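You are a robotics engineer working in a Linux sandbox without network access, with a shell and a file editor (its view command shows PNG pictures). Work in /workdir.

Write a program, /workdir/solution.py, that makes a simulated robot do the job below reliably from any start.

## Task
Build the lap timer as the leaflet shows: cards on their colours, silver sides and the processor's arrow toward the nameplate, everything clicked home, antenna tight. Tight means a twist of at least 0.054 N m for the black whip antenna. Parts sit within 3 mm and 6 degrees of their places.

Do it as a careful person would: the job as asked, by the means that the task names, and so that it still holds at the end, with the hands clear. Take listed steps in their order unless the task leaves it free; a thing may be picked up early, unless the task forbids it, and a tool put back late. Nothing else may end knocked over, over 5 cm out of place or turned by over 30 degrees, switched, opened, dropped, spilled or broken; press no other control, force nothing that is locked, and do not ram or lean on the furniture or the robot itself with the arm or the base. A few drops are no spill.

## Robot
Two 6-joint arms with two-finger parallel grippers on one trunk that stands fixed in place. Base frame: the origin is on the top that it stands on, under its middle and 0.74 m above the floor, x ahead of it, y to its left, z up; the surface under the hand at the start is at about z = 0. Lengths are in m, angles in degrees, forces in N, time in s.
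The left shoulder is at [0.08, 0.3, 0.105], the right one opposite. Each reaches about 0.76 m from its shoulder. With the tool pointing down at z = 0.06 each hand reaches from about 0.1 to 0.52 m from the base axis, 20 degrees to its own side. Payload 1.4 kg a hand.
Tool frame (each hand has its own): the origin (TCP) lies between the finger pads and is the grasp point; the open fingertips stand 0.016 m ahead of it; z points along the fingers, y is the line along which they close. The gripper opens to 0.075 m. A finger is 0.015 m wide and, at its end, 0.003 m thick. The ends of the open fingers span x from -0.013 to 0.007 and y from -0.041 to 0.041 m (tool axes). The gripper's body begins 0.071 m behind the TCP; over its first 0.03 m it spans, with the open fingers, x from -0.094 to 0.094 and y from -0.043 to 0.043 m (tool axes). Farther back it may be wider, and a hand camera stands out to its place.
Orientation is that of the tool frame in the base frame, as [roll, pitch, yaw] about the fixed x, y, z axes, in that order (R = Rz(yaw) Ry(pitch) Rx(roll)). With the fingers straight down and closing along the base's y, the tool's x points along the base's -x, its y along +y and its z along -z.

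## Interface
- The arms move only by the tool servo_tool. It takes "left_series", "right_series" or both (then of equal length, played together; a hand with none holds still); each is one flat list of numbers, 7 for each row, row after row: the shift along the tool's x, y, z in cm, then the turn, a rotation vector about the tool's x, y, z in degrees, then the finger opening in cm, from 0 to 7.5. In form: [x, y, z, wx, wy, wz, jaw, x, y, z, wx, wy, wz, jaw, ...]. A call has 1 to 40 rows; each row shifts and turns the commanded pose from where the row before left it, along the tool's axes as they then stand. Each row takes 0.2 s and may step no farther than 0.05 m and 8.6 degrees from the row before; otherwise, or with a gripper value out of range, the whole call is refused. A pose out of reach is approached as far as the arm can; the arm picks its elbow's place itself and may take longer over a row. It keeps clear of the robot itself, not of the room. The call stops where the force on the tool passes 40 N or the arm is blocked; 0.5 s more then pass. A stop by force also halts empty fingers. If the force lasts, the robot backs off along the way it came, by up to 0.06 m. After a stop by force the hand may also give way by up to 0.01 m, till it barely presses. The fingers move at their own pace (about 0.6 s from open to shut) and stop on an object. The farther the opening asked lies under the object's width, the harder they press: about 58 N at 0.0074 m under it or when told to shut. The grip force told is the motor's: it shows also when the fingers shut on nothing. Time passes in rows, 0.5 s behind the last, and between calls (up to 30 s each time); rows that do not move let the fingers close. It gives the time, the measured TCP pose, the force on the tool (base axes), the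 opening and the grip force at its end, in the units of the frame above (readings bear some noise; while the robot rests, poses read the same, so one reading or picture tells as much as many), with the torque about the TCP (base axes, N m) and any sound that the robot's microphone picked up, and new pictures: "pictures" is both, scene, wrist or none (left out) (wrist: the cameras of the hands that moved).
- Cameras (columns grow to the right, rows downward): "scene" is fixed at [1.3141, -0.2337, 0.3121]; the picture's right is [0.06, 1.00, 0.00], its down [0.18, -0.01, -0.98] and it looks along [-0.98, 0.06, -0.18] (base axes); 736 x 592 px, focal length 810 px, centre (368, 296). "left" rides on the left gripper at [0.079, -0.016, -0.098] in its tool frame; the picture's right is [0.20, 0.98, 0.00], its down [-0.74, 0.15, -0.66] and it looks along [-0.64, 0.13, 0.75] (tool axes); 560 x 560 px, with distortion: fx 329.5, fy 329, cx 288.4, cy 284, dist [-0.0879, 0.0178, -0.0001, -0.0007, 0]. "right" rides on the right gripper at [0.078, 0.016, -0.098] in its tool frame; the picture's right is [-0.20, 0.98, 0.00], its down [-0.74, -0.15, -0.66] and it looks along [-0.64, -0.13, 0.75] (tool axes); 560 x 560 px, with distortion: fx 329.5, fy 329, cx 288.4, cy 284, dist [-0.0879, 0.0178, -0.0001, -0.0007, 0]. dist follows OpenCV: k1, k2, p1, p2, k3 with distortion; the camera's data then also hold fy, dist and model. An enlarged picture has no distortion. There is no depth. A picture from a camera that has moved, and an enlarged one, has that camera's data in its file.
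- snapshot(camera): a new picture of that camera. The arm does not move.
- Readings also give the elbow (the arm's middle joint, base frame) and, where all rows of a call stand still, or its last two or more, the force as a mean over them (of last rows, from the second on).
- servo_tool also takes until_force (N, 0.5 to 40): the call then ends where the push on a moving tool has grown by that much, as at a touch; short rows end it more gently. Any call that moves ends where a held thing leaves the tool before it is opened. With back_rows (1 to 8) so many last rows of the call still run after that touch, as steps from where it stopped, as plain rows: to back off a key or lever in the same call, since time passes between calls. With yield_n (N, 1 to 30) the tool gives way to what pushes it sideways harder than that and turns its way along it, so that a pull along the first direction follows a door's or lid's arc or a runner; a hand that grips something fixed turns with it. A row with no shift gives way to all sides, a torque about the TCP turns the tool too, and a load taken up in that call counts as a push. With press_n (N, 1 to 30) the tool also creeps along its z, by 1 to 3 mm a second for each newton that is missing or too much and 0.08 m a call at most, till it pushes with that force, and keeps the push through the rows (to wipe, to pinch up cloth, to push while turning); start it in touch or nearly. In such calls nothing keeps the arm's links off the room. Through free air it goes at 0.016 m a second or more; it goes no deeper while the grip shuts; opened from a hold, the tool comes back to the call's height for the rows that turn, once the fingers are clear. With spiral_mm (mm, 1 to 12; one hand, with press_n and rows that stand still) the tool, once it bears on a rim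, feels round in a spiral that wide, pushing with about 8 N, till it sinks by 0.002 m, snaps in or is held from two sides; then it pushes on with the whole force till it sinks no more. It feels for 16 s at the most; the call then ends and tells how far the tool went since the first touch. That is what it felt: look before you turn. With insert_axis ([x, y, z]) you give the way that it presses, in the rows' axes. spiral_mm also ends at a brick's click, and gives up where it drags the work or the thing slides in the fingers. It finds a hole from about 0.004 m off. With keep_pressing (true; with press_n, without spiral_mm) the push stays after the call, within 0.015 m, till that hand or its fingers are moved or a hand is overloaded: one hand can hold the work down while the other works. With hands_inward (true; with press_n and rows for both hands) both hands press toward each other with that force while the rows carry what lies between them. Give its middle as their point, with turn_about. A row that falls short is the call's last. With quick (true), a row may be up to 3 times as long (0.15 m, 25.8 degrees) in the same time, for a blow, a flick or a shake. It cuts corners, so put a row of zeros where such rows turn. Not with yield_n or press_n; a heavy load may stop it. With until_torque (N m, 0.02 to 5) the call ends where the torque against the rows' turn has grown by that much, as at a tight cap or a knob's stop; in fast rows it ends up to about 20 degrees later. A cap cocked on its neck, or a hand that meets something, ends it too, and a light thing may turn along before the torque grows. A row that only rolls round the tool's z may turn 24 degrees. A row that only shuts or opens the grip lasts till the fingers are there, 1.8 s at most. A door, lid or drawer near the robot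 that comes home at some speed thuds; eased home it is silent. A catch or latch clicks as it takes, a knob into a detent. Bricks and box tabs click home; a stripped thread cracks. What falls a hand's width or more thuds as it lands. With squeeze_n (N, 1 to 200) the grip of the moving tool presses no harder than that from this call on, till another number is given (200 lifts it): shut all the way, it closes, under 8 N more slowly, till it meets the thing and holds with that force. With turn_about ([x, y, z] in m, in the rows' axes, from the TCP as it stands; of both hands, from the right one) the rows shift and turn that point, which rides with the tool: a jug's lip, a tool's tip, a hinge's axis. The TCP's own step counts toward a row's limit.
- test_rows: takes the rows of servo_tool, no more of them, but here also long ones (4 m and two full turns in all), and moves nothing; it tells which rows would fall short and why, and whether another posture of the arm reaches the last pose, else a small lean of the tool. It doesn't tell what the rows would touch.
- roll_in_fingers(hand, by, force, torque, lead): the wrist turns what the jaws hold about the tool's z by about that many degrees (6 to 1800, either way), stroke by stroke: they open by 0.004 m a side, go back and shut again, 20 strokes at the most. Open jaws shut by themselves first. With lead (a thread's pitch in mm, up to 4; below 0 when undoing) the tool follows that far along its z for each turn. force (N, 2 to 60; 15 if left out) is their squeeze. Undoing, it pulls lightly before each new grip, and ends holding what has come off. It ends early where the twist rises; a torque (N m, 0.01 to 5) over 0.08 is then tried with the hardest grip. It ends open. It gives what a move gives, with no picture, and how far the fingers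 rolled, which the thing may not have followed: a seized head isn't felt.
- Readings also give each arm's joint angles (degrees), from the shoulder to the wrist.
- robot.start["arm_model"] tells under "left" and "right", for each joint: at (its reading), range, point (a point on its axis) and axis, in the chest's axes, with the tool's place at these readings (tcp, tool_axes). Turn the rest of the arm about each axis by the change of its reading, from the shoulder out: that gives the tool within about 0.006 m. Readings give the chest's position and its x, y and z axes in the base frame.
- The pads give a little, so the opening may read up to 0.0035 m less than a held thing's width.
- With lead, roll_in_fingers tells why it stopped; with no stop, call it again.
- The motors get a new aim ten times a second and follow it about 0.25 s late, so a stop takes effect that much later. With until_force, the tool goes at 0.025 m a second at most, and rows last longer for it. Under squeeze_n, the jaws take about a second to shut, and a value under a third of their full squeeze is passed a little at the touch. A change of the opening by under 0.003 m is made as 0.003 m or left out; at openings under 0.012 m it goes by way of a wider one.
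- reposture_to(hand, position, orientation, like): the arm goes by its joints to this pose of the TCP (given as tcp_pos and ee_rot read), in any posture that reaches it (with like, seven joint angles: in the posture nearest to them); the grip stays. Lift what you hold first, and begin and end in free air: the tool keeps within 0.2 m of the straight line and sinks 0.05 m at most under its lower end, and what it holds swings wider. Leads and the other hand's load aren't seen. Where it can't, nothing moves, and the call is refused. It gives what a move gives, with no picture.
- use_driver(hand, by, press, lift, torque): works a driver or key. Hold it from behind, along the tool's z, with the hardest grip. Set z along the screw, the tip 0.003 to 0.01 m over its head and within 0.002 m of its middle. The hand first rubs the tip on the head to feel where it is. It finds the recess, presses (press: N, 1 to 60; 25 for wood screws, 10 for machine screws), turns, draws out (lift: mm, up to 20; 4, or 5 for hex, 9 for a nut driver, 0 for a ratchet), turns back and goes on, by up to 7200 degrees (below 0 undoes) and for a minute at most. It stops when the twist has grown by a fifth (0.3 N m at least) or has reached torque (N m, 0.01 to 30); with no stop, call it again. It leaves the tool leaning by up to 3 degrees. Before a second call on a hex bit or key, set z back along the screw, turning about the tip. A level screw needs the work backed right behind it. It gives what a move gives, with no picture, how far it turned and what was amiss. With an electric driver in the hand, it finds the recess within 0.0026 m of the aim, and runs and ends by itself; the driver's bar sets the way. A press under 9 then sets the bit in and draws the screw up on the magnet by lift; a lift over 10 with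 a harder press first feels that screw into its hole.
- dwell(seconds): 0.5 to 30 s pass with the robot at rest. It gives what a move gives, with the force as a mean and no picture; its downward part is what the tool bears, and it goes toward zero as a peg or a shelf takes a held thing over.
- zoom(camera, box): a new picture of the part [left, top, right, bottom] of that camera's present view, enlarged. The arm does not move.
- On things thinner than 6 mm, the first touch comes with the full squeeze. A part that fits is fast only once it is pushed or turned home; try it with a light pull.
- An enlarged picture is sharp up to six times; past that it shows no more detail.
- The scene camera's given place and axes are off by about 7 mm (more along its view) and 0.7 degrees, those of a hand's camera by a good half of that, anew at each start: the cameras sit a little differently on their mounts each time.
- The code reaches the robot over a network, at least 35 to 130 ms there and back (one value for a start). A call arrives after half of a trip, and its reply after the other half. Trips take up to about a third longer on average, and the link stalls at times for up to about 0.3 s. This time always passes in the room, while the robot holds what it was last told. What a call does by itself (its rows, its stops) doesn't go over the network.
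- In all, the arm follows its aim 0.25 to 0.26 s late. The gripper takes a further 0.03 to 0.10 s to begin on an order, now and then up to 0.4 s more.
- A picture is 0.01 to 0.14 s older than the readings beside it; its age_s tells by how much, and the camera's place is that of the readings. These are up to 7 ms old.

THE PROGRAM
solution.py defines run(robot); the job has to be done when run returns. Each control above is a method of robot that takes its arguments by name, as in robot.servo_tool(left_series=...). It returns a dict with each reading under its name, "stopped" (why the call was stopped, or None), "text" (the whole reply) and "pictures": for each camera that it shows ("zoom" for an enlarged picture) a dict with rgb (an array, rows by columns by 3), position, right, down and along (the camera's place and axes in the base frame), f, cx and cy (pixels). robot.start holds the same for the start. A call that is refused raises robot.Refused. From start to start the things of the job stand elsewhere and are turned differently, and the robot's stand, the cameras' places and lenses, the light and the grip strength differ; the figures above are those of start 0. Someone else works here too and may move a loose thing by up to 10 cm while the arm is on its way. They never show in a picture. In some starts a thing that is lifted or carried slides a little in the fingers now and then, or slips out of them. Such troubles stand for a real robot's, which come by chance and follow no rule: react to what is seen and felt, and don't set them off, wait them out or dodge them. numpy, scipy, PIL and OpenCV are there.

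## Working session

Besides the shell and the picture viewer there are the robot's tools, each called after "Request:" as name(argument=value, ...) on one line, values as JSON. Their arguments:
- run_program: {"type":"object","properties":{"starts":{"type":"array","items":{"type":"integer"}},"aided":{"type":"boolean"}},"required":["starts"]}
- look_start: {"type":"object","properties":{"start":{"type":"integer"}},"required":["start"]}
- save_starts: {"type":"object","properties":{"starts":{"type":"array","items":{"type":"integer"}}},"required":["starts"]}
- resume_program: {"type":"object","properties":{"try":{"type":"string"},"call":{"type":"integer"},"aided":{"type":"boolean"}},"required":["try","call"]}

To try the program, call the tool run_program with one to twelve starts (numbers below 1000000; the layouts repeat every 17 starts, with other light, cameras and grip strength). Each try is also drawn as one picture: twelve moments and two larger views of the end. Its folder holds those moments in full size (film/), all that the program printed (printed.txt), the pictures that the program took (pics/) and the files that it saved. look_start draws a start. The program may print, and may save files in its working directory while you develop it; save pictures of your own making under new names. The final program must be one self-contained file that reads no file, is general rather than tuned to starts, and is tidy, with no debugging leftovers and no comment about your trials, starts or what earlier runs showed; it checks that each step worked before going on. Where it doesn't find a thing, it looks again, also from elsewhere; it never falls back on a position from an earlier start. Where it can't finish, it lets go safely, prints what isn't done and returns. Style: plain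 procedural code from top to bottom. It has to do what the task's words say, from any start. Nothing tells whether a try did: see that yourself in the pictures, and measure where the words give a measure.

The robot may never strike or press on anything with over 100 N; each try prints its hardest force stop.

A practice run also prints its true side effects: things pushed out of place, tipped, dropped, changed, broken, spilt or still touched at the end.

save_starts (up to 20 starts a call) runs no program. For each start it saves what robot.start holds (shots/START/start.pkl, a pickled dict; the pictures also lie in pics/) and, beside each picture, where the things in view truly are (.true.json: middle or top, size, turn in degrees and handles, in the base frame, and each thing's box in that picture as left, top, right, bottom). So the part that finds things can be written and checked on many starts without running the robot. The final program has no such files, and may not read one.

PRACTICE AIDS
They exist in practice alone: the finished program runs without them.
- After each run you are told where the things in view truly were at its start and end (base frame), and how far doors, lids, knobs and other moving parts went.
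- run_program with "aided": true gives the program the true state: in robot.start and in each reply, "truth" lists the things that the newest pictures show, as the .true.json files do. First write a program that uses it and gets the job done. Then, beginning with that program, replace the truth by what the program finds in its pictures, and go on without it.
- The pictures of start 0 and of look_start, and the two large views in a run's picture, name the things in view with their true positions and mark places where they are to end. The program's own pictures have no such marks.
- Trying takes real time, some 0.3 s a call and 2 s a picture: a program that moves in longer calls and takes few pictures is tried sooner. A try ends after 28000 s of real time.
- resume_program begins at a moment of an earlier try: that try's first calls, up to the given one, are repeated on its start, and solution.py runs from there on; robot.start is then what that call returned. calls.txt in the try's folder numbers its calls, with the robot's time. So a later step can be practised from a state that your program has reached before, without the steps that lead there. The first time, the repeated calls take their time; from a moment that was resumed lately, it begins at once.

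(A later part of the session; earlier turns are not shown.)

```bash
cd /workdir/src; cat c_motion.py d_plan.py
```

```text
# --------------------------------------------------------------------------------------- moving

RISES = np.array([(0, -up - near, near, 0, 0, 0) for up, near in
                  ((0, 0), (6, 0), (13, 0), (24, 0), (4, 12), (13, 12), (6, 28), (20, 28))])


def carried(w):
    return next(iter(riders(w, 'hand')), None)


def send(w, rows, **options):
    """Plays rows; raises where the arm runs into something or the fingers lose what they hold."""
    for first in range(0, len(rows), 40):
        w.reply = w.robot.servo_tool(right_series=np.round(rows[first:first + 40], 4).ravel().tolist(), **options)
        move, w.reading = twist(inv(w.reading) @ read_pose(w.reply)), read_pose(w.reply)
        w.clicked |= 'snap' in w.reply.get('heard', '')
        w.drift = max(w.drift, min(1, w.drift + 4 * norm(move[:3]) + norm(move[3:]) / 60))
        if w.width and w.reply['right_finger_gap'] < 0.6 * w.width:
            name, w.width = carried(w), 0
            if name:
                assign(w, name, 'table', level(pose_of(w, name)))
                w.lost.add(name)
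            raise RuntimeError('the fingers have lost their hold')
        if w.reply['stopped'] and not options:
            raise RuntimeError(w.reply['stopped'])


def rows_along(w, path, step):
    """The rows that take the tool along some true poses, in steps of at most this length."""
    readings, rows = corrected(np.array(path), inv(w.error)), []
    for a, b in zip(readings, readings[1:]):
        move = twist(inv(a) @ b)
        count = 1 + int(max(norm(move[:3]) / step, norm(move[3:]) / min(8.3, 400 * step)))
        marks = [untwist(move * i / count) for i in range(count + 1)]
        rows += [[*twist(inv(c) @ d) * (100, 100, 100, 1, 1, 1), 100 * w.jaw] for c, d in zip(marks, marks[1:])]
    return rows


def line(w, T, step=0.012):
    send(w, rows_along(w, [tool_pose(w), T, T], step))


def stand_still(w, count, **options):
    send(w, [[0, 0, 0, 0, 0, 0, 100 * w.jaw]] * count, **options)


def set_jaw(w, opening):
    w.jaw = min(opening, 0.075)
    stand_still(w, 1)


def arm_balls(w, q):
    """Forearm, hand and load as balls, at the joint angles q."""
    tool = tool_at(q)
    balls = [forearm_balls(q), hand_balls(tool, w.jaw)]
    if carried(w):
        balls.append(placed(tool @ w.local[carried(w)], specks(grid(SHAPES[carried(w)], 0.03))))
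    return np.concatenate(balls, -2)


def travel(w, T):
    """Goes to a pose through free air, rising and drawing in on the way as far as the things around ask."""
    start, goal = joints(tool_pose(w)), joints(T)
    routes = np.array([(start, start + a, goal + b, goal) for a in RISES for b in RISES])
    marks = np.r_[np.arange(0, 1, 1 / 6), np.arange(1, 2, 1 / 18), np.linspace(2, 3, 7)]
    blend = np.maximum(0, 1 - np.abs(marks[:, None] - np.arange(4)))
    balls = arm_balls(w, blend @ routes)
    gaps = np.minimum(clearance(balls, surroundings(w, carried(w)), 0.04), headroom(balls))
    lengths = norm(np.diff(balls[..., :3], axis=1), axis=-1).max(-1)
    toll = 1 + 60 * (1 - gaps / 0.04)**2 + 500 * (gaps < 0.005)
    best = np.argmin((lengths * (toll[:, 1:] + toll[:, :-1])).sum(1))
    if gaps[best, 6:].min() < min(0, gaps[best, 0]) - 4 * MM:
        raise RuntimeError('there is no free way for the hand')
    for a, b in zip(routes[best], routes[best, 1:]):
        if np.abs(b - a).max() > 0.5:
            a = joints(tool_pose(w))
            path = tool_at(np.linspace(a, b, 2 + int(np.abs(b - a).max() / (4 if carried(w) else 6))))
            send(w, rows_along(w, path, 0.03 if carried(w) else 0.045))
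    line(w, T)


def lower(w, T):
    """Sinks gently to a pose or onto what is in the way, and takes back the depth that the arm could not follow."""
    line(w, T, 0.003)
    line(w, shift(z=max(0, tool_pose(w)[2, 3] - T[2, 3])) @ tool_pose(w), 0.005)


def let_go(w):
    """Opens the fingers a little and draws them back."""
    w.width = 0
    set_jaw(w, max(w.jaw, w.reply['right_finger_gap'] + 0.014 * (w.jaw == 0)))
    line(w, within_reach(tool_pose(w) @ shift(z=-0.018)), 0.008)
    line(w, within_reach(shift(z=0.012) @ tool_pose(w) @ shift(z=-0.012)))


# ------------------------------------------------------------------------------------ searching

LOOKOUTS = np.array([shift(*SHOULDER[:2]) @ spin(Z, bearing) @ shift(out, 0, up) @ downward(0, lean)
                     for out, up, lean, bearings in ((0.2, 0.18, 14, (-25, 15, 50, 80)), (0.3, 0.27, 33, (70, 40, 10, -25)),
                                                     (0.25, 0.23, 22, (-45, -5, 30, 62)), (0.36, 0.3, 45, (55, 25, -5)),
                                                     (0.16, 0.16, 3, (-20, 20, 60)))
                     for bearing in bearings])
CELL, MAP_CORNER, MAP_SIZE = 0.005, np.array([-0.1, -0.8]), (220, 260)


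def calibrate(w):
    """Finds how the camera sits on the hand, from where it sees the open fingers against the bare table."""
    w.jaw, best, mount = 0.075, 0, w.mount
    for T in LOOKOUTS[[1, 2, 3, 0]]:
        travel(w, T)
        tool, fingers = tool_pose(w), hand_shape(w.reply['right_finger_gap'])
        tips = [SimpleNamespace(points=s.points, planes=s.planes, paint='black') for s in fingers[:4]]
        view = picture(w, apply(tool, corners(tips)), 0.015)
        for depth in np.arange(-12, 13, 4) * MM:
            start, _ = slide(view, shift(*view.camera[:3, 2] * depth) @ tool, tips, view.hand[4:], 0.01)
            seen, quality = fit(view, start, tips, view.hand[4:], tool, np.diag([4 * MM] * 3 + [0.3] * 3))
            if quality > best:
                best, mount = quality, inv(seen) @ tool @ w.mount
        if best > 0.7:
            break
    w.mount = mount


def in_sight(w, name):
    seen = middle(name, inv(tool_pose(w) @ w.mount) @ pose_of(w, name))
    across, down = seen[:2] / max(seen[2], 1e-3)
    return abs(across) < 0.8 and -0.8 < down < min(0.4, abs(across) - 0.15)


def look_around(w):
    """Measures the large things in sight anew, and looks for those that are missing."""
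    for name in FLAT[::-1]:
        if name not in w.lost and in_sight(w, name):
            look(w, name, 4 * MM)
    view = picture(w)
    for name in [name for name in SHAPES if name in w.lost]:
        view.camera = tool_pose(w) @ w.mount
        if find(w, name, view):
            w.lost.remove(name)
    return view


def search(w):
    """Looks for what is missing, first from near where it last was, then from everywhere else."""
    if not carried(w):
        w.jaw = 0
    w.error, w.drift = w.usual_error, max(w.drift, 1)
    last = next((pose_of(w, name) for name in w.lost if name in w.carrier), tool_pose(w))
    aims = apply(LOOKOUTS, np.array([(-0.04, 0, 0.19)]))[:, 0]
    for T in LOOKOUTS[np.argsort(norm(aims[:, :2] - last[:2, 3], axis=1))]:
        travel(w, T)
        look_around(w)
        if not w.lost:
            return
    raise LookupError('cannot find the ' + ', the '.join(sorted(w.lost)))


def cells(points):
    return np.clip(np.round((points[..., :2] - MAP_CORNER) / CELL), 0, np.array(MAP_SIZE) - 1).astype(np.int32)


def room_map(solids, blocked):
    """For each cell of the table, the distance to the nearest solid or blocked cell; negative within them."""
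    taken = blocked.astype(np.uint8)
    for s in solids:
        cv2.fillConvexPoly(taken, cv2.convexHull(cells(s.points)[:, ::-1].copy()), 1)
    return CELL * (ndimage.distance_transform_edt(taken == 0) - ndimage.distance_transform_edt(taken))


def room(distances, poses, name):
    """How far a thing at each of these poses keeps from everything in a room map."""
    points = grid(SHAPES[name], 0.025)
    if name == 'base':
        points = points[points[:, 2] == 0]
    index = cells(apply(poses, points))
    return distances[index[..., 0], index[..., 1]].min(-1)


def survey(w):
    """Finds all things, and marks where the table ends or something unknown lies on it."""
    w.jaw, views = 0, []
    for T in LOOKOUTS[:8]:
        travel(w, T)
        views.append(look_around(w))
    w.usual_error = w.error
    if w.lost:
        search(w)
    points = np.c_[np.indices(MAP_SIZE).reshape(2, -1).T * CELL + MAP_CORNER, np.zeros(np.prod(MAP_SIZE))]
    bare = np.zeros(len(points), bool)
    for view in views:
        view.camera = corrected(view.reading, w.error) @ w.mount
        seen = apply(inv(view.camera), points)
        pixels = project(view, seen)
        inside = np.flatnonzero((seen[:, 2] > 0.05) & ((pixels > 0) & (pixels < len(view.rgb) - 1)).all(1))
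        inside = inside[cast(view, backdrop(view, surroundings(w)), pixels[inside])[0] < 0]
        column, row = pixels[inside].astype(int).T
        bare[inside] |= view.maps['light'][row, column] > -0.5
    apart = room_map(surroundings(w), np.zeros(MAP_SIZE)) > 0.02
    w.blocked = ndimage.binary_opening(~bare.reshape(MAP_SIZE) & apart, np.ones((4, 4)))


def inspect(w, name):
    """Measures a thing, after what carries it; raises if it is not there."""
    on_table = w.carrier[name] == 'table'
    if w.carrier[name] in FLAT:
        inspect(w, w.carrier[name])
    if not look(w, name, 5 * MM if on_table else 1.5 * MM) and not look(w, name, 15 * MM if on_table else 6 * MM):
        w.lost.add(name)
        raise RuntimeError(f'the {name} is not where it was')


# ------------------------------------------------------------------------------------- planning

FAIR_EASE = 0.55


def lean_of(T):
    return 180 - slant(T)


def straightness(name, tools):
    """From 0 to 1, how well each grasp serves to put a part in.

    The wrist is soft, so a push runs along the line from the wrist to the part: that line should be upright.
    """
    if name == 'antenna':  # it is only stood on its stud with this grasp
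        return np.interp(lean_of(tools), (10, 54, 58), (1, 0.6, 0))
    return np.interp(lean_of(tools @ spin(Y, 12.5)), (5, 13, 20, 23), (1, 0.85, 0.3, 0))


def rate(w, name, poses, tools, openings, host='table', rise=0.0):
    """Scores from 0 (impossible) to 1 for holding a thing at some poses with some grasps, and raising it from there."""
    T = poses @ tools
    reading = corrected(T, inv(w.error))
    score = np.clip(np.minimum(slack(reading) - 4, slack(shift(z=rise) @ reading)) / 8, 0, 1) * (lean_of(T) < 75)
    viable = score > 0
    openings = np.broadcast_to(np.minimum(openings, 0.075), score.shape)[viable]
    approach = [T[viable] @ shift(z=-back) for back in (0, 0.02, 0.045)]
    balls = np.concatenate([forearm_balls(joints(approach[-1])), *(hand_balls(at, openings) for at in approach)], -2)
    near = np.minimum(headroom(balls), clearance(balls, surroundings(w, name), 0.005))
    far = clearance(balls, surroundings(w, name, host), 0.02)
    score[viable] *= np.clip(np.minimum((near - 0.5 * MM) / 0.004, far / 0.02), 0, 1)
    return score * (1 - lean_of(T) / 150)


def varied(w, scores):
    """Shuffles scores the more, the more often the present part has given trouble, so that other ways get tried."""
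    return scores * w.random.uniform(size=scores.shape[-1])**(max(0, w.troubles - 1) / 4)


def fits_around(w, name, tools, openings):
    """Which grasps keep the open fingers clear of the thing itself."""
    return clearance(hand_balls(tools, np.minimum(openings, 0.075)), assembly(w, name), 0.005) > MM


def taking_scores(w, name):
    """How well each grasp takes a part from where it is."""
    p = PARTS[name]
    return (rate(w, name, pose_of(w, name), p.grasps, p.widths + p.spare, w.carrier[name], 0.012)
            * fits_around(w, name, p.grasps, p.widths + p.spare) * p.merits)


def seating_scores(w, name, tools, widths):
    """How well each grasp puts a part into the base, for each way in which it may sit there."""
    p = PARTS[name]
    seats = (pose_of(w, 'base') @ p.seats)[:, None]
    scores = rate(w, name, seats, tools, widths + 0.014, 'base', 0.045 if name == 'cover' else 0.015)
    return scores * straightness(name, tools)


def loose_parts(w):
    return [name for name in riders(w, 'table') if name in PARTS]


def stops(w, name):
    """Free places on the table where a part could be set down for a new grip, and how roomy each is."""
    count, rests = 6000, PARTS[name].rests
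    out = w.random.uniform(0.2, 0.6, count)
    poses = (shift(*SHOULDER[:2]) @ spin(Z, w.random.uniform(-40, 70, count)) @ shift(out)
             @ spin(Z, w.random.uniform(0, 360, count)) @ rests[w.random.integers(len(rests), size=count)])
    poses = grounded(name, poses)
    space = room(room_map(surroundings(w, name) + w.lane, w.blocked), poses, name)
    scores = np.interp(space, (0.012, 0.05, 0.08), (0, 0.8, 1)) * np.clip(1 - 2 * (out - 0.4), 0, 1)
    for other in set(loose_parts(w)) - {name}:
        scores *= np.interp(norm((poses - pose_of(w, other))[:, :2, 3], axis=1), (0.08, 0.18), (0.3, 1))
    best = np.argsort(-scores, kind='stable')[:200]
    return poses[best], scores[best]


def plan_move(w, name, to_base):
    """Chooses a grasp on a part, and where to take it: into the base, or to a stop on the way there.

    Returns the grasp, the part's width in it, the thing that is to carry the part, and its pose on that.
    """
    p = PARTS[name]
    if carried(w):
        tools, widths, merits = np.r_[p.grasps, [inv(w.local[name])]], np.r_[p.widths, w.width], np.r_[p.merits, 0]
        taking = np.arange(len(tools)) == len(p.grasps)
    else:
        tools, widths, merits, taking = p.grasps, p.widths, p.merits, varied(w, taking_scores(w, name))
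    goals, scores = [('base', seat) for seat in p.seats], seating_scores(w, name, tools, widths) * to_base
    if (scores * taking).max() < 0.35 * taking.max():
        poses, space = stops(w, name)
        goals += [('table', T) for T in poses]
        at_stop = rate(w, name, poses[:, None], tools, widths + p.spare, rise=0.012) * space[:, None]
        if name in STANDS:
            stand, x, z = STANDS[name]
            slots = shift(x * MM, 0, z * MM) @ spin(Z, (0, 180))
            goals += [(stand, T) for T in slots]
            at_stop = np.r_[at_stop, rate(w, name, pose_of(w, stand) @ slots[:, None], tools, widths + p.spare, stand, 0.015)]
        regrip = at_stop * fits_around(w, name, tools, widths + p.spare) * merits
        worth = np.maximum(scores.max(0), 0.01 * straightness(name, tools))
        for _ in range(3):
            onward = at_stop * 0.5 * (regrip * worth).max(1, keepdims=True)
            worth = np.maximum(worth, onward.max(0))
        scores = np.r_[scores, onward]
    goal, grasp = np.unravel_index(np.argmax(scores * taking), scores.shape)
    if not scores[goal, grasp] * taking[grasp] > 0:
        raise RuntimeError(f'no way to move the {name}')
    return tools[grasp], widths[grasp], *goals[goal]


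def screwing_poses(base):
    """The tool's poses along one stroke that turns the antenna."""
    hold = base @ PARTS['antenna'].seats[0] @ shift(z=0.067)
    return shift(*hold[:3, 3]) @ downward(polar(hold)[1]) @ spin(Z, np.arange(-96, 97, 8))


def without(w, *names):
    """A copy of what is known, to try things out in, with some parts left out."""
    carrier = {name: carrier for name, carrier in w.carrier.items() if name not in names}
    return SimpleNamespace(**{**vars(w), 'carrier': carrier, 'local': dict(w.local)})


def hindrance(w, name):
    """The loose part that keeps the hand from taking this one, if there is any."""
    score = taking_scores(w, name).max()
    for other in loose_parts(w):
        if other != name and score < 0.3 and taking_scores(without(w, other), name).max() > 2 * score + 0.1:
            return other
    return None


def offers(w, names):
    """For the parts to be put in, the scores of the grasps by which they can be taken off their stands."""
    trial, taking = without(w, *loose_parts(w), carried(w)), {}
    for name in names:
        taking[name] = np.zeros(len(PARTS[name].grasps))
        if w.carrier[name] in ('card stand', 'parts stand'):
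            taking[name] = taking_scores(trial, name) * np.maximum(0, 1 - lean_of(PARTS[name].grasps) / 60)
            del trial.carrier[name]
    return taking


def ease_of_work(w, taking, base):
    """From 0 to 1, how well the hardest of the parts on offer could be put in with the base at this pose."""
    trial, ease = without(w, *loose_parts(w), carried(w)), 1
    trial.local['base'] = base
    for name in taking:
        p = PARTS[name]
        scores = seating_scores(trial, name, p.grasps, p.widths).max(0)
        trial.carrier[name], trial.local[name] = 'base', p.seats[0]
        ease = min(ease, scores.max())
        if taking[name].max() > 0:
            ease = min(ease, (scores * taking[name]).max() / taking[name].max())
        if name == 'antenna':
            ease = min(ease, rate(trial, name, np.eye(4), screwing_poses(base), 0.04, 'base').min())
        if ease < 0.1:
            break
    return ease


def plan_slide(w, names):
    """The cheapest way for the base over the table to a place where the parts named can be put in."""
    start = pose_of(w, 'base')
    shape = (41, 41, 24)
    i, j, k = np.indices(shape).reshape(3, -1)
    first = np.ravel_multi_index((28, 24, 0), shape)
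    poses = shift(0.02 * (i - i[first]), 0.02 * (j - j[first])) @ start @ spin(Z, 15 * k)
    firm = room(room_map(surroundings(w, 'base', *loose_parts(w)), w.blocked), poses, 'base')
    toll = 1 + 30 * np.clip(1 - firm / 0.035, 0, 1)**2 + 1000 * (firm < 0.008) + 200 * np.maximum(0, polar(poses)[0] - 0.52)
    for name in loose_parts(w):
        toll += 8 * (room(room_map(moved(pose_of(w, name), SHAPES[name]), np.zeros(MAP_SIZE)), poses, 'base') < 0.025)
    graph = sparse.csr_matrix((len(poses), len(poses)))
    for di, dj, dk in ((1, 0, 0), (0, 1, 0), (1, 1, 0), (1, -1, 0), (0, 0, 1)):
        here = np.flatnonzero((i + di < shape[0]) & (j + dj < shape[1]) & (j + dj >= 0))
        there = np.ravel_multi_index((i[here] + di, j[here] + dj, k[here] + dk), shape, mode='wrap')
        graph += sparse.csr_matrix((0.01 * norm([di, dj, 1.5 * dk]) * (toll[here] + toll[there]), (here, there)), graph.shape)
    cost, previous = dijkstra(graph, directed=False, indices=first, return_predecessors=True)
    cost += 0.05 * toll
    for name in names:
        out, bearing = polar(poses @ PARTS[name].seats[0])
        cost += np.where((out > 0.2) & (out < (0.35 if name in ('cover', 'antenna') else 0.39)) & (bearing > -35), 0, np.inf)
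    taking, node, least = offers(w, names), None, np.inf
    for candidate in np.argsort(cost)[:300]:
        if cost[candidate] >= least:
            break
        ease = ease_of_work(w, taking, poses[candidate])
        total = cost[candidate] + 3 * max(0, 0.85 - ease) + 10 * max(0, 0.5 - ease)
        if ease > 0.1 and total < least:
            node, least, w.ease = candidate, total, min(ease, FAIR_EASE)
    if node is None:
        w.ease = 0
        raise RuntimeError('no place for the base within reach')
    nodes = [node]
    while nodes[-1] != first:
        nodes.append(previous[nodes[-1]])
    return poses[nodes[::-1]]


def slide_merits(w, path):
    """The merit of each grasp on the base for sliding it up to each pose of a path."""
    pinches = specks((BASE_GRASPS @ shift(z=0.012))[:, :3, 3])
    usable = clearance(pinches[:, None], assembly(w, 'base'), 0.01) < MM
    usable &= fits_around(w, 'base', BASE_GRASPS, BASE_WIDTHS + 0.016)
    scores = np.minimum.accumulate(rate(w, 'base', path[:, None], BASE_GRASPS, BASE_WIDTHS + 0.016) * usable)
    return np.arange(len(path))[:, None] * scores**0.7 * (1 - 4 * norm(pinches[:, :2], axis=1))
```

```bash
cd /workdir/src; cat e_steps.py
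```

```text
# ---------------------------------------------------------------------------------------- steps

def around(T, radius):
    """The corners of a level square about a pose."""
    return T[:3, 3] + radius * np.array(list(product((-1, 1), (-1, 1), (0,))))


def close_in(w, name, grasp, width, focus=None):
    """Centres the open fingers on a thing by sight, and shuts them."""
    lag = np.zeros(3)
    for lenience in np.linspace(1, 2.5, 7):
        line(w, pose_of(w, name) @ grasp, 0.008)
        lag += (pose_of(w, name) @ grasp - tool_pose(w))[:3, 3]
        if norm(lag) > 0.016:
            raise RuntimeError(f'something keeps the fingers from the {name}')
        if not look(w, name, focus=focus):
            inspect(w, name)
        miss = np.abs(twist(inv(pose_of(w, name) @ grasp) @ tool_pose(w)))
        if (miss < lenience * np.array([1.5 * MM, 0.8 * MM, 1.5 * MM, 2, 2, 2])).all():
            break
    else:
        raise RuntimeError(f'cannot centre the fingers on the {name}')
    set_jaw(w, 0)
    if not width - 0.004 < w.reply['right_finger_gap'] < width + 0.003:
        raise RuntimeError(f'the fingers have not closed on the {name} as they should')
    w.width = width


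def grip(w, name, grasp, width, spare):
    w.jaw = min(width + spare, 0.075)
    travel(w, within_reach(pose_of(w, name) @ grasp @ shift(z=-0.045)))
    inspect(w, name)
    if not rate(w, name, pose_of(w, name), grasp[None], w.jaw, w.carrier[name])[0] > 0:
        raise RuntimeError(f'the {name} needs another grasp')
    line(w, within_reach(pose_of(w, name) @ grasp @ shift(z=-0.022)))
    focus = around(grasp @ shift(z=0.012), 0.04) if name == 'base' else None
    if not look(w, name, focus=focus):
        inspect(w, name)
    close_in(w, name, grasp, width, focus)


def measure_load(w):
    """Measures how the carried part sits in the fingers."""
    if not any(look(w, carried(w), doubt) for doubt in (1.5 * MM, 5 * MM, 12 * MM)):
        raise RuntimeError(f'cannot see how the {carried(w)} sits in the fingers')


def lift(w, name):
    T = pose_of(w, name)
    assign(w, name, 'hand', T)
    line(w, within_reach(shift(z=0.016) @ tool_pose(w)), 0.004)
    line(w, within_reach(shift(z=0.04 if name == 'cover' and T[2, 3] > 0.01 else 0.015) @ tool_pose(w)), 0.008)
    measure_load(w)


def press_home(w, name):
    """Pushes the carried part into its socket, harder and harder and at last with a wiggle, until it clicks."""
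    down = (-tool_pose(w)[2, :3]).round(3).tolist()
    circle = np.r_[[(0, 0)], spin(Z, np.arange(0, 360, 52))[:, :2, 0], [(0, 0)]]
    for force, wiggle in ((4, 0), (10, 0), (16, 0), (22, 0), (26, 2), (29, 3), (30, 4), (30, 4)):
        if not w.clicked and not w.reply['stopped']:
            send(w, rows_along(w, shift(*circle.T * wiggle * MM) @ tool_pose(w), 0.01), press_n=force, insert_axis=down)
    stand_still(w, 8, press_n=1, insert_axis=down)
    if not w.clicked:
        raise RuntimeError(f'the {name} has not clicked')
    w.fast.add(name)


def put(w, name, host, seat):
    """Sets the carried part down on the table or on a stand, or puts it into the base."""
    def hand_for(height):
        return shift(z=height) @ pose_of(w, host) @ seat @ inv(w.local[name])

    def offset():
        sight = np.r_[apply(pose_of(w, host), around(seat, 0.09 if name == 'cover' else 0.04)),
                      apply(pose_of(w, name), corners(SHAPES[name]))]
        view = picture(w, sight, 0.005)
        if not measure(w, view, host, 1 * MM):
            inspect(w, host)
        if not measure(w, view, name, 1.5 * MM):
            measure_load(w)
        return np.abs(twist(inv(pose_of(w, host) @ seat) @ pose_of(w, name)))

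    travel(w, within_reach(hand_for(0.03 if host == 'table' else 0.057)))
    if host == 'table':
        measure_load(w)
        line(w, hand_for(0.01), 0.006)
        lower(w, hand_for(-0.008))
    else:
        inspect(w, host)
        measure_load(w)
        if slack(hand_for(0)) < 2:
            raise RuntimeError(f'the {name} cannot go in with this grasp')
        entry = PARTS[name].entry + 0.003 * (host != 'base')
        heights = (0.035, *(entry + np.array([10, 5, 4, 3, 3, 3, 3, 3, 3, 3]) * MM))
        for height, lenience in zip(heights, np.linspace(0.6, 2.6, len(heights))):
            line(w, within_reach(hand_for(height)), 0.008)
            miss = offset()
            if miss[:2].max() < lenience * 0.5 * MM and miss[Z] < entry + 0.006 and miss[3:].max() < lenience * 1.3:
                break
        else:
            raise RuntimeError(f'cannot line the {name} up')
        if host == 'base' and name != 'antenna':
            w.clicked = False
            line(w, hand_for(entry - 0.004), 0.003)
            if not w.clicked and offset()[:2].max() > 3 * MM:
                raise RuntimeError(f'the {name} has missed the mouth of its socket')
            press_home(w, name)
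        else:
            lower(w, hand_for(-0.001 if host == 'base' else -0.003))
            if offset()[Z] > 0.65 * PARTS[name].entry:
                raise RuntimeError(f'the {name} has not gone in')
    w.carrier[name], w.local[name] = host, seat
    let_go(w)
    if name not in w.fast:
        inspect(w, name)


def pull_cover(w):
    """Draws the cover nearer with the shut fingertips on its top, where it is too far off for a grip."""
    def touch():
        cover = pose_of(w, 'cover')
        outward = shift(*cover[:2, 3], 0.051) @ spin(Z, polar(cover)[1])
        options = np.array([outward @ shift(-near) @ downward(0, lean) @ spin(Z, roll) @ shift(z=-0.016)
                            for near in np.arange(0.018, 0.06, 0.004) for lean in range(56, 75, 3) for roll in (90, -90)])
        tips = apply(inv(cover) @ options, np.array([(0, 0, 0.016)]))[:, 0]
        balls = hand_balls(shift(z=0.007) @ options, 0)
        free = (np.abs(tips[:, :2]) < (0.068, 0.037)).all(1) & (np.abs(tips[:, :2]) > (0.039, 0.018)).any(1)
        free &= (clearance(balls, surroundings(w), 0.01) > MM) & (headroom(balls) > 0.008)
        best = np.argmax(np.where(free, np.minimum(slack(options), 6), -90))
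        if not free[best] or slack(options[best]) < -11:
            raise RuntimeError('the cover is out of reach')
        return options[best]

    def pressing(T):
        q, tip = joints(T), shift(z=0.016)
        lever = (tool_at(q + 0.01 * np.eye(6)) @ tip - tool_at(q) @ tip)[:, 2, 3] / np.radians(0.01)
        return tool_at(q - np.degrees(4.0 * lever / (80, 80, 80, 8, 8, 8)))

    w.jaw = 0
    travel(w, shift(z=0.025) @ touch() @ shift(z=-0.03))
    inspect(w, 'cover')
    line(w, shift(z=0.014) @ touch())
    inspect(w, 'cover')
    start, out = touch(), polar(pose_of(w, 'cover'))[0]
    line(w, shift(z=0.006) @ start, 0.005)
    inward = spin(Z, polar(start)[1]) @ (-0.06, 0, 0, 0)
    path = shift(*np.linspace((0, 0, 0), inward[:3], 7).T) @ start
    send(w, rows_along(w, [tool_pose(w), *map(pressing, path), path[-1], shift(z=0.03) @ path[-1]], 0.006))
    assign(w, 'cover', 'table', shift(*0.7 * inward[:3]) @ pose_of(w, 'cover'))
    if not look(w, 'cover', 0.02):
        inspect(w, 'cover')
    if polar(pose_of(w, 'cover'))[0] > out - 0.006:
        raise RuntimeError('the cover has not come nearer')


def move_part(w, name, to_base):
    """Takes a part one stage farther: into the base or, where that is not possible yet, to a better place."""
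    if not carried(w):
        if hindrance(w, name):
            name, to_base = hindrance(w, name), False
        steep = lean_of(PARTS[name].grasps) < 62 + 5 * w.troubles
        if name == 'cover' and polar(pose_of(w, name))[0] > 0.58 and taking_scores(w, name)[steep].max() < 0.2:
            pull_cover(w)
            return
        grasp, width, _, _ = plan_move(w, name, to_base)
        grip(w, name, grasp, width, PARTS[name].spare)
        lift(w, name)
    put(w, name, *plan_move(w, name, to_base)[2:])


def slide_base(w, path):
    """Slides the base along as much of a path as one grip on it allows."""
    merit = varied(w, slide_merits(w, path))
    last, best = np.unravel_index(np.argmax(merit), merit.shape)
    if not merit[last, best] > 0:
        raise RuntimeError('no grip on the base lets it be slid')
    grasp = BASE_GRASPS[best]
    grip(w, 'base', grasp, BASE_WIDTHS[best], 0.016)
    if norm((pose_of(w, 'base') - path[0])[:3, 3]) > 0.025:
        raise RuntimeError('the base has been moved')
    hold = inv(pose_of(w, 'base')) @ tool_pose(w)
    commanded = tool_pose(w)
    try:
        for T in [*path[1:last + 1], path[last]]:
            commanded = commanded @ inv(tool_pose(w)) @ T @ hold
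            line(w, T @ hold, 0.008)
    finally:
        assign(w, 'base', 'table', level(tool_pose(w) @ inv(hold)))
    send(w, rows_along(w, [commanded, tool_pose(w)], 0.008))
    let_go(w)
    if not look(w, 'base', 0.015):
        inspect(w, 'base')


def bring_base(w, names):
    """One move toward having the base where the hand can work on it from above: clears its way, or slides it."""
    path = plan_slide(w, names)
    if len(path) == 1:
        return
    w.lane = [s for T in path for s in moved(T, [block((0, 0), (210, 100), (0, 15), 'hidden')])]
    if not slide_merits(w, path).max() > 0:
        w.lane += moved(path[0], [cone((0, 0), (280, 280), (0, 15), 'hidden')])
    lane = room_map(w.lane, np.zeros(MAP_SIZE))
    in_way = [name for name in loose_parts(w) if room(lane, pose_of(w, name), name) < 0.012]
    if in_way:
        move_part(w, min(in_way, key=lambda name: polar(pose_of(w, name))[0]), False)
    else:
        slide_base(w, path)


def from_seat(w, name, seat):
    return np.abs(twist(inv(pose_of(w, 'base') @ seat) @ pose_of(w, name)))


def nearest_seat(w, name):
    return min(PARTS[name].seats, key=lambda seat: norm(from_seat(w, name, seat)[3:]))


def is_seated(w, name, sideways, height, angle):
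    """Whether a part is believed to be that near to sitting home."""
    miss = from_seat(w, name, nearest_seat(w, name))
    return norm(miss[:2]) < sideways and miss[Z] < height and miss[3:5 if name == 'antenna' else 6].max() < angle


def sits_home(w, name):
    """Tells by sight whether a part sits in its place."""
    seat = w.local[name] = nearest_seat(w, name)
    inspect(w, 'base')
    home = look(w, name, 1.5 * MM) and is_seated(w, name, 2.5 * MM, 2 * MM, 5)
    w.local[name] = seat
    return home


def confirm(w, name):
    """Makes sure by sight that a part that has clicked is home, if need be from another side."""
    if not sits_home(w, name):
        T = shift(z=0.1) @ pose_of(w, name)
        travel(w, within_reach(shift(*T[:3, 3]) @ downward(polar(T)[1] + w.random.uniform(-100, 100))))
        raise RuntimeError(f'the {name} does not look to be home')


def screw_home(w):
    """Turns the antenna stroke by stroke until it twice refuses to go on."""
    w.jaw = 0.04
    assign(w, 'antenna', 'base', pose_of(w, 'antenna'))
    travel(w, within_reach(shift(z=0.05) @ screwing_poses(pose_of(w, 'base'))[0]))
    inspect(w, 'antenna')
    w.local['antenna'] = shift(z=1.5 * MM) @ nearest_seat(w, 'antenna')
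    sight = np.r_[around(w.local['antenna'], 0.045), apply(w.local['antenna'], corners(SHAPES['antenna']))]
    stalls = 0
    for stroke in range(14):
        base = pose_of(w, 'base')
        close_in(w, 'base', inv(base) @ screwing_poses(base)[0], PARTS['antenna'].widths[0], sight)
        poses = screwing_poses(pose_of(w, 'base'))
        send(w, rows_along(w, tool_pose(w) @ inv(poses[0]) @ poses, 0.03), until_torque=0.15)
        stalls = stalls + 1 if w.reply['stopped'] else 0
        w.width = 0
        set_jaw(w, 0.04)
        if stalls == 2:
            break
        rolled = (heading(poses[0]) - heading(tool_pose(w)) + 20) % 360 - 20
        send(w, rows_along(w, [tool_pose(w), *poses[:max(1, int(rolled / 8))][::-1]], 0.03))
    line(w, within_reach(shift(z=0.06) @ tool_pose(w)))
    if stalls < 2:
        raise RuntimeError('the antenna has not come tight')
    w.fast.add('antenna')


def back_off(w):
    """Gets the hand free after a step has gone wrong."""
    try:
        if tool_pose(w)[2, 3] > 0.15:
            return
        if carried(w):
            line(w, within_reach(shift(z=0.02) @ tool_pose(w)), 0.006)
        else:
            let_go(w)
    except (RuntimeError, w.robot.Refused) as trouble:
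        print('while backing off:', trouble)


def install(w, names):
    """Gets the first of the parts named home, one move at a time, as things then stand; tells whether it is."""
    name, w.troubles = names[0], 0
    for _ in range(40):
        w.lane = w.lane if carried(w) else []
        try:
            if w.lost:
                search(w)
            elif carried(w):
                move_part(w, carried(w), carried(w) == name and not w.lane and w.troubles % 3 < 2)
            elif name in w.fast:
                confirm(w, name)
                return True
            elif ease_of_work(w, offers(w, names), pose_of(w, 'base')) < w.ease * (0.4 if riders(w, 'base') else 0.75):
                bring_base(w, names)
            elif name == 'antenna' and is_seated(w, name, 4 * MM, 0.01, 15):
                screw_home(w)
            else:
                move_part(w, name, True)
        except (RuntimeError, w.robot.Refused) as trouble:
            print(f'{name}: {trouble}')
            back_off(w)
            w.troubles += 1
            if w.troubles == 12:
                break
            if w.troubles % 4 == 0 and not carried(w):
                w.lost |= {name, w.carrier[name]} - w.fast - {'table'}
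                w.ease = FAIR_EASE
    return False


def withdraw(w):
    """Sets down whatever is still in the fingers and takes the hand away from the work."""
    for attempt in range(5):
        try:
            if carried(w) and attempt < 2:
                move_part(w, carried(w), False)
            elif carried(w):
                send(w, rows_along(w, [tool_pose(w), shift(z=-tool_pose(w)[2, 3]) @ tool_pose(w)], 0.005), until_force=8)
                assign(w, carried(w), 'table', pose_of(w, carried(w)))
                let_go(w)
            travel(w, LOOKOUTS[0])
            return
        except (RuntimeError, w.robot.Refused) as trouble:
            print('while withdrawing:', trouble)
            back_off(w)


def run(robot):
    lens = robot.start['pictures']['right']
    w = SimpleNamespace(
        robot=robot, reply=robot.start, random=np.random.default_rng(0), lens=lens, white=table_colour(lens['rgb']),
        reading=read_pose(robot.start), first_reading=read_pose(robot.start), clicked=False,
        mount=inv(read_pose(robot.start)) @ camera_pose(lens),  # the camera's pose on the tool
        error=np.eye(4), usual_error=np.eye(4), drift=2.0,  # the error of the arm's readings, and how unsure that is
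        jaw=0.075, width=0,  # the opening asked of the fingers, and the width of what they hold
        carrier={name: stand for name, (stand, _, _) in STANDS.items()},  # what each thing rests on
        local={name: shift(x * MM, 0, z * MM) for name, (_, x, z) in STANDS.items()},  # and its pose on that
        lost=set(SHAPES) - set(STANDS), fast=set(), blocked=np.zeros(MAP_SIZE), lane=[], ease=FAIR_EASE, troubles=0)
    remaining = list(PARTS)
    try:
        calibrate(w)
        survey(w)
        while remaining and install(w, remaining):
            print(f'The {remaining.pop(0)} is home.')
    except (LookupError, RuntimeError, robot.Refused) as trouble:
        print(trouble)
    withdraw(w)
    print('Not done: ' + ', '.join(remaining) if remaining else 'The lap timer is built.')
```

```bash
cd /workdir/src; cat dbg.py; cat t_chain.py; cat t_fit.py; ls /workdir; ls /workdir/runs 2>/dev/null | tail -30
```

```text
# ======================================================================== debugging tail
import pickle, time, os, sys, traceback, builtins
np.set_printoptions(precision=1, suppress=True, linewidth=220)
D = SimpleNamespace(n=0, depth=0, log=open('log.txt', 'w', buffering=1), view=None, fits=[], w=None, truth={}, names=None, k=0, sub=0)
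os.makedirs('st', exist_ok=True)
TN = {'base': 'timer base', 'card stand': 'receiver stand', 'parts stand': 'small parts stand', 'leaflet': 'leaflet',
      'processor': 'purple processor board', 'cover': 'clear cover', 'log stick': 'orange log stick', 'antenna': 'black whip antenna',
      **{c + ' card': c + ' receiver card' for c in SLOTS}}
def L(*a):
    builtins.print('  ' * D.depth + ' '.join(map(str, a)), file=D.log)
def print(*a):
    L('PRINT', *a); builtins.print(f'[{D.n}]', *a)
def tw(T):
    return twist(T) * (1000, 1000, 1000, 1, 1, 1)
def pp(T):
    return f"({T[0,3]*1000:.0f},{T[1,3]*1000:.0f},{T[2,3]*1000:.0f} h{heading(T):.0f} s{slant(T):.0f})"
class Proxy:
    def __init__(s, r):
        s.r, s.start, s.Refused = r, r.start, r.Refused
    def __getattr__(s, name):
        def call(**k):
            D.n += 1; D.sub = 0
            try:
                r = getattr(s.r, name)(**k)
            except s.Refused as e:
                L(f'#{D.n} {name} REFUSED {e}'); raise
            if 'truth' in r:
                t = r['truth']
                D.truth.update(t if isinstance(t, dict) else {x['name']: x for x in t})
            if name == 'servo_tool':
                rows = np.array(k['right_series']).reshape(-1, 7)
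                o = {a: b for a, b in k.items() if a != 'right_series'}
                L(f"#{D.n} t{r['time_s']:.0f} {len(rows)}r {rows[:,:6].sum(0)*(10,10,10,1,1,1)} j{rows[-1,6]*10:.0f} {o or ''} -> {pp(read_pose(r))} g{r['right_finger_gap']*1000:.1f} F{np.array(r['right_contact_force'])} Mz{r['right_wrist_torque'][2]:.2f} sl{slack(read_pose(r)):.0f}",
                  r.get('heard') or '', r['stopped'] or '')
            return r
        return call
def traced(name, show=lambda *a, **k: '', top=False):
    f = globals()[name]
    def g(w, *a, **k):
        D.w = w
        if top and D.depth == 0 and D.names:
            pickle.dump((snapshot(w), D.names, D.truth), open(f's{D.n}.pkl', 'wb'))
        L(f'>{name}', show(w, *a, **k), f'@{D.n}' if top else ''); D.depth += 1; t0 = time.process_time()
        try:
            return f(w, *a, **k)
        except Exception as e:
            if not isinstance(e, (RuntimeError, LookupError)) or isinstance(e, (KeyError, IndexError)):
                L(traceback.format_exc())
            raise
        finally:
            D.depth -= 1
            if name.startswith('plan') and time.process_time() - t0 > 2: L(f'  cpu {time.process_time() - t0:.1f}')
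    globals()[name] = g
_fit = fit
def fit(view, T, solids, others, expected, leeway):
    r = _fit(view, T, solids, others, expected, leeway)
    D.fits.append((view, T, solids, others, expected, leeway, *r))
    return r
def overlay(tag):
    if not D.fits: return
    view, T, solids, others, expected, lee, seen, q = max(D.fits, key=lambda f: f[-1])
    im = np.clip(view.rgb, 0, 255).astype(np.uint8)[..., ::-1].copy()
    for P, col in ((expected, (255, 128, 0)), (seen, (0, 0, 255))):
        e = outline(view, P, solids, others, 7)
        if P is seen and len(e.points):
            off, sh = edge_offsets(view, e, 3); ok = sh & (np.abs(off) < 1.5)
        for i, p in enumerate(e.pixels):
            cv2.circle(im, tuple((p * 16).astype(int)), 14, (0, 255, 0) if P is seen and ok[i] else col, -1, cv2.LINE_AA, 4)
    cv2.putText(im, f'{D.n} {tag} {q:.2f}', (4, 18), 0, 0.6, (255, 0, 255), 2)
    D.sub += 1
    cv2.imwrite(f"v{D.n:04d}_{tag.replace(' ', '')}{D.sub if D.sub > 1 else ''}.jpg", im, [1, 85])
def raw(view):
    return dict(rgb=np.clip(view.rgb, 0, 255).astype(np.uint8), f=view.f, centre=view.centre, reading=view.reading, camera=view.camera)
def vs_truth(w, name):
    t = D.truth.get(TN[name])
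    if not t: return ''
    T = pose_of(w, name); ref = 'base' if name != 'base' and 'base' in w.carrier and w.carrier[name] in ('base', 'hand') else None
    pts = corners(SHAPES[name]); c = apply(T, (pts.min(0) + pts.max(0))[None] / 2)[0]
    if ref and TN[ref] in D.truth:
        b = D.truth[TN[ref]]; B = shift(*b['centre'][:2]) @ spin(Z, b['yaw'])
        tc = apply(inv(B), np.array([t['centre']]))[0]; c = apply(inv(pose_of(w, ref)), c[None])[0]
        return f"| inbase est {c*1000} true {tc*1000} yaw {heading(inv(pose_of(w, ref)) @ T):.1f}/{(t['yaw']-b['yaw']+180)%360-180:.1f} tilt {slant(T):.1f}/{t['tilt']}"
    return f"| err {(c - t['centre'])*1000} yaw {(heading(T)-t['yaw']+180)%360-180:.1f} tilt {slant(T):.1f}/{t['tilt']}"
_measure = measure
def snapshot(w):
    state = {x: y for x, y in vars(w).items() if x != 'robot'}
    state['reply'] = {x: y for x, y in state['reply'].items() if x not in ('pictures', 'truth', 'text')}
    state['lens'] = {**w.lens, 'rgb': np.zeros((560, 1, 1), np.uint8)}; state['blocked'] = w.blocked.astype(bool)
    return state
def measure(w, view, name, doubt):
    D.fits = []; before = inv(tool_pose(w)) @ pose_of(w, name); drift = w.drift
    pickle.dump(({**snapshot(w), 'blocked': None, 'lane': []}, name, doubt, D.truth), open(f"st/{D.n}_{name}.pkl", 'wb'))
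    ok = _measure(w, view, name, doubt)
    L(f"#{D.n} look {name} d{doubt*1000:.0f} dr{drift:.2f} q", *(f'{f[-1]:.2f}' for f in D.fits), 'OK' if ok else 'FAIL',
      tw(inv(before) @ inv(tool_pose(w)) @ pose_of(w, name)), vs_truth(w, name))
    overlay(name)
    return ok
_find = find
def find(w, name, overview):
    D.fits = []; pickle.dump(({**snapshot(w), 'blocked': None, 'lane': []}, name, None, D.truth), open(f"st/{D.n}_f{name}.pkl", 'wb'))
    ok = _find(w, name, overview)
    if D.fits:
        L(f"#{D.n} find {name} q", *(f'{f[-1]:.2f}' for f in D.fits), f'FOUND {pp(pose_of(w, name))} {vs_truth(w, name)}' if ok else '')
        overlay('f' + name)
    return ok
_calibrate = calibrate
def calibrate(w):
    D.fits = []; m = w.mount; _calibrate(w); overlay('cal'); L('calibrate', [round(float(max(f[-1] for f in D.fits[i:i + 7])), 2) for i in range(0, len(D.fits), 7)], tw(w.mount @ inv(m)))
_plan_move = plan_move
def plan_move(w, name, to_base):
    r = _plan_move(w, name, to_base)
    L(f'grasp {r[0][:3,3]*1000} lean {lean_of(r[0]):.0f} z{r[0][:3,2]*10} w{r[1]*1000:.0f} -> {r[2]} {pp(r[3])}')
    return r
_plan_slide = plan_slide
def plan_slide(w, names):
    r = _plan_slide(w, names); L('slide', len(r), pp(r[0]), pp(r[-1])); return r
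_survey = survey
def survey(w):
    _survey(w)
    L('error', tw(w.error), 'blocked', w.blocked.sum())
    cv2.imwrite('map.png', np.dstack([w.blocked * 255, (room_map(surroundings(w), np.zeros(MAP_SIZE)) < 0) * 255, 0 * w.blocked]).astype(np.uint8)[::-1, ::-1])
_install = install
def install(w, names):
    D.names = list(names)
    if STOP and STOP(w, names): raise LookupError('debug stop')
    return _install(w, names)
for n_ in ('search', 'move_part', 'bring_base', 'screw_home', 'confirm'):
    traced(n_, lambda w, *a: a if a and isinstance(a[0], str) else '', True)
for n_ in ('survey', 'pull_cover', 'slide_base', 'back_off', 'withdraw', 'let_go', 'plan_slide'):
    traced(n_)
for n_ in ('grip', 'close_in', 'lift', 'put', 'plan_move', 'press_home'):
    traced(n_, lambda w, *a: a[0])
traced('travel', lambda w, T: pp(T))
STOP, RESUME = None, None
_run = run
def run(robot):
    robot = Proxy(robot); t0 = time.process_time()
    if not RESUME:
        _run(robot)
    else:
        state, remaining, D.truth = pickle.load(open(f'/workdir/runs/{RESUME[0]}/s{RESUME[1]}.pkl', 'rb'))
        w = SimpleNamespace(**state, robot=robot); D.n = RESUME[1]; w.reply = {**w.reply, **robot.start}
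        try:
            while remaining and install(w, remaining):
                print(f'The {remaining.pop(0)} is home.')
        except LookupError as e:
            print(e)
        withdraw(w)
    builtins.print(f'calls {D.n} cpu {time.process_time() - t0:.0f}')
"""sequential replay of in-hand measurements under several rules: t_chain.py run wide|rest"""
import sys,glob,pickle,os,numpy as np,cv2
cv2.setNumThreads(1)
import t_fit as F, main as m
from numpy.linalg import inv,norm
def make(always,expect_slid,depths,pen,sig,centre,stay=0.06):
    def measure(w,view,name,doubt,first):
        if first and centre:
            g=w.local[name]; ax=inv(g)[:3,1]; pts=m.corners(m.SHAPES[name][:2]); c=m.apply(g,((pts.min(0)+pts.max(0))/2)[None])[0]
            if 'card' in name and w.width>0.02: w.local[name]=m.shift(0,-c[1])@g
        T,solids=m.pose_of(w,name),m.assembly(w,name); others=m.backdrop(view,m.surroundings(w,name))
        lee=m.adjoint(inv(T)@m.tool_pose(w))*np.array(sig)*doubt
        R=[m.fit(view,T,solids,others,T,lee),(T,m.agreement(view,T,solids,others)+stay)]
        def near(start,expected,le,b):
            s,_=m.slide(view,start,solids,others,2.5*doubt); s,q=m.fit(view,s,solids,others,s if expected is None else expected,le); R.append((s,q+b))
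        if always or R[0][1]<0.75: near(T,None if expect_slid else T,lee,0)
        ray=m.middle(name,T)-view.camera[:3,3]; ray/=norm(ray)
        for d in depths:
            if max(q for _,q in R)<0.9: near(m.shift(*ray*d/1000)@T,None,lee,-pen)
        for st in m.variants(w,view,name):
            if max(q for _,q in R)<0.65: near(st,st,4*lee,-0.1)
        s,q=max(R,key=lambda r:r[1])
        if q>=0.45: m.assign(w,name,'hand',s)
        return q
    return measure
S0=[1,.5,1,300,1500,300]; S1=[.5,.7,1,300,1000,300]
RULES={'old':make(0,0,(),0,S0,0),'slid':make(1,1,(),0,S0,0),'slid+d':make(1,1,(-4,4),0.03,S0,0),'slid+d3':make(1,1,(-3,3),0.0,S0,0),'tight':make(1,0,(),0,S1,1),'tight+d':make(1,0,(-4,4),0.03,S1,1)}
def job(run,kind):
    pm=F.picmap(run); out=[]; chain={}; last={}
    for pk in sorted(glob.glob(f'/workdir/runs/{run}/st/*.pkl'),key=lambda f:int(os.path.basename(f).split('_')[0])):
        b=os.path.basename(pk).split('_')[1]
        if b[0]=='f' or b[:4] in ('base','leaf','part') or b.startswith('card st'): continue
        w,name,doubt,truth,n=F.load(run,pk,pm)
        if w.carrier[name]!='hand': chain.pop(name,0); continue
        wide='card' in name and w.width>0.02
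        if wide!=(kind=='wide') or name in('cover','yellow card','blue card') and not wide: continue
        first=name not in chain
        if first: chain[name]={k:w.local[name] for k in RULES}
        view=m.picture(w); R={}
        for k,f in RULES.items():
            w.local[name]=chain[name][k]; q=f(w,view,name,doubt,first); chain[name][k]=w.local[name]; R[k]=(q,F.err(w,name,truth))
        out.append(dict(run=run,n=n,name=name,width=w.width,R=R,first=first))
    return out
if len(sys.argv)>2: pickle.dump(job(*sys.argv[1:3]),open(f'/tmp/chain_{sys.argv[2]}_{sys.argv[1]}.pkl','wb'))
else:
    np.set_printoptions(precision=2,suppress=True,linewidth=200)
    S=[s for f in glob.glob(f'/tmp/chain_{sys.argv[1]}_*.pkl') for s in pickle.load(open(f,'rb'))]
    cls=lambda s:(s['name'].split()[-1],round(s['width']*1000),s['run'][-2:] if sys.argv[1]=='wide' else '')
    for c in sorted({cls(s) for s in S}):
        ss=[s for s in S if cls(s)==c and np.max(np.abs([e[1][:3] for e in s['R'].values()]))<12]; print(c,len(ss))
        for k in ss[0]['R'] if ss else ():
            E=np.array([s['R'][k][1] for s in ss]); h=np.hypot(E[:,0],E[:,1])
            print(f'   {k:8s} rms',np.sqrt((E**2).mean(0)),'xy>1.5: %d >2.5: %d'%((h>1.5).sum(),(h>2.5).sum()),'q %.2f'%np.mean([s['R'][k][0] for s in ss]))
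"""replay saved measurements. t_fit.py all run... | one run call[:name] ..."""
import sys,os,glob,json,pickle,numpy as np,cv2
from types import SimpleNamespace as NS
import main as m
np.set_printoptions(precision=1,suppress=True,linewidth=200)
TN={'base':'timer base','card stand':'receiver stand','parts stand':'small parts stand','leaflet':'leaflet','processor':'purple processor board','cover':'clear cover','log stick':'orange log stick','antenna':'black whip antenna',**{c+' card':c+' receiver card' for c in m.SLOTS}}
def picmap(run):
    R=f'/workdir/runs/{run}'; calls=[int(l.split()[0]) for l in open(R+'/calls.txt') if l.split()[-1]=='zoom']
    fs=sorted(glob.glob(R+'/pics/*_zoom.png'),key=lambda f:int(os.path.basename(f).split('_')[0]))
    return dict(zip(calls[-len(fs):],fs))
def shot(f):
    s=json.load(open(f[:-4]+'.json')); s['rgb']=cv2.imread(f)[...,::-1].copy(); return s
def load(run,pk,pm):
    st,name,doubt,truth=pickle.load(open(pk,'rb')); n=int(os.path.basename(pk).split('_')[0])
    w=NS(**{'troubles':0,'usual_error':np.eye(4),**st}); w.robot=NS(zoom=lambda **k:{'pictures':{'zoom':shot(pm[n])}})
    return w,name,doubt,truth,n
FITS=[]; _fit=m.fit
def fit(view,T,solids,others,expected,leeway):
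    r=_fit(view,T,solids,others,expected,leeway); FITS.append((view,solids,others,expected,*r)); return r
m.fit=fit
def overlay(tag):
    view,solids,others,expected,seen,q=max(FITS,key=lambda f:f[-1])
    im=np.clip(view.rgb,0,255).astype(np.uint8)[...,::-1].copy()
    for P,col in ((expected,(255,128,0)),(seen,(0,0,255))):
        e=m.outline(view,P,solids,others,7)
        if P is seen and len(e.points): off,sh=m.edge_offsets(view,e,3); ok=sh&(np.abs(off)<1.5)
        for i,p in enumerate(e.pixels): cv2.circle(im,tuple((p*16).astype(int)),14,(0,255,0) if P is seen and ok[i] else col,-1,cv2.LINE_AA,4)
    cv2.putText(im,f'{tag} {q:.2f}',(4,18),0,0.6,(255,0,255),2); return im
def err(w,name,truth):
    t=truth.get(TN[name]); T=m.pose_of(w,name); pts=m.corners(m.SHAPES[name]); c=m.apply(T,(pts.min(0)+pts.max(0))[None]/2)
    if not t: return np.full(4,np.nan)
    if name!='base' and w.carrier[name] in ('base','hand'):
        b=truth[TN['base']]; B=m.shift(*b['centre'][:2])@m.spin(2,b['yaw']); e=m.apply(np.linalg.inv(m.pose_of(w,'base')),c)[0]
        if np.abs(e[:2]).max()>0.11 or w.drift>0.3: return np.full(4,np.nan)
        return np.r_[(e-m.apply(np.linalg.inv(B),np.array([t['centre']]))[0])*1000,m.slant(T)-t['tilt']]
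    return np.r_[np.nan,np.nan,np.nan,m.slant(T)-t['tilt']]
def one(run,pk,pm):
    w,name,doubt,truth,n=load(run,pk,pm); FITS.clear(); view=m.picture(w); before=np.linalg.inv(m.tool_pose(w))@m.pose_of(w,name)
    ok=m.measure(w,view,name,doubt)
    d=m.twist(np.linalg.inv(before)@np.linalg.inv(m.tool_pose(w))@m.pose_of(w,name))*(1e3,1e3,1e3,1,1,1)
    return NS(run=run,n=n,name=name,carrier=w.carrier[name],ok=ok,q=max(f[-1] for f in FITS),qs=[round(float(f[-1]),2) for f in FITS],d=d,e=err(w,name,truth),w=w)
if __name__=='__main__':
    if sys.argv[1]=='one':
        ims=[]
        for a in sys.argv[2:]:
            if 'start' in a: run=a; pm=picmap(run); continue
            for pk in sorted(glob.glob(f"/workdir/runs/{run}/st/{a.split(':')[0]}_{(a.split(':')+[''])[1]}*.pkl")):
                r=one(run,pk,pm); print(r.n,r.name,r.carrier,r.ok,r.qs,r.d,r.e); ims.append(overlay(f'{r.n} {r.name}'))
        while len(ims)%3: ims.append(ims[0]*0)
        im=np.vstack([np.hstack(ims[i:i+3]) for i in range(0,len(ims),3)]); cv2.imwrite('/workdir/pics/m.png',cv2.resize(im,None,fx=1400/im.shape[1],fy=1400/im.shape[1],interpolation=cv2.INTER_AREA))
    else:
        out=[]
        for run in sys.argv[3:]:
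            pm=picmap(run)
            for pk in glob.glob(f'/workdir/runs/{run}/st/*.pkl'):
                if os.path.basename(pk).split('_')[1][0]=='f': continue
                r=one(run,pk,pm); del r.w; out.append(r)
        pickle.dump(out,open(sys.argv[2],'wb'))
build.sh
dev
inh.py
lg.sh
mont.py
pics
pr.py
runs
shots
solution.py
src
src_ctx5
src_ctx6
src_ctx7
src_ctx8
start0
tab.py
029_start45
029_start46
029_start50
030_start45
031_start45
032_start51
032_start52
032_start53
032_start54
032_start55
032_start56
032_start57
032_start58
032_start59
032_start62
032_start63
032_start67
033_start52
034_start60
034_start61
034_start62
034_start64
034_start66
034_start69
034_start75
034_start76
034_start77
034_start78
034_start81
034_start83
```

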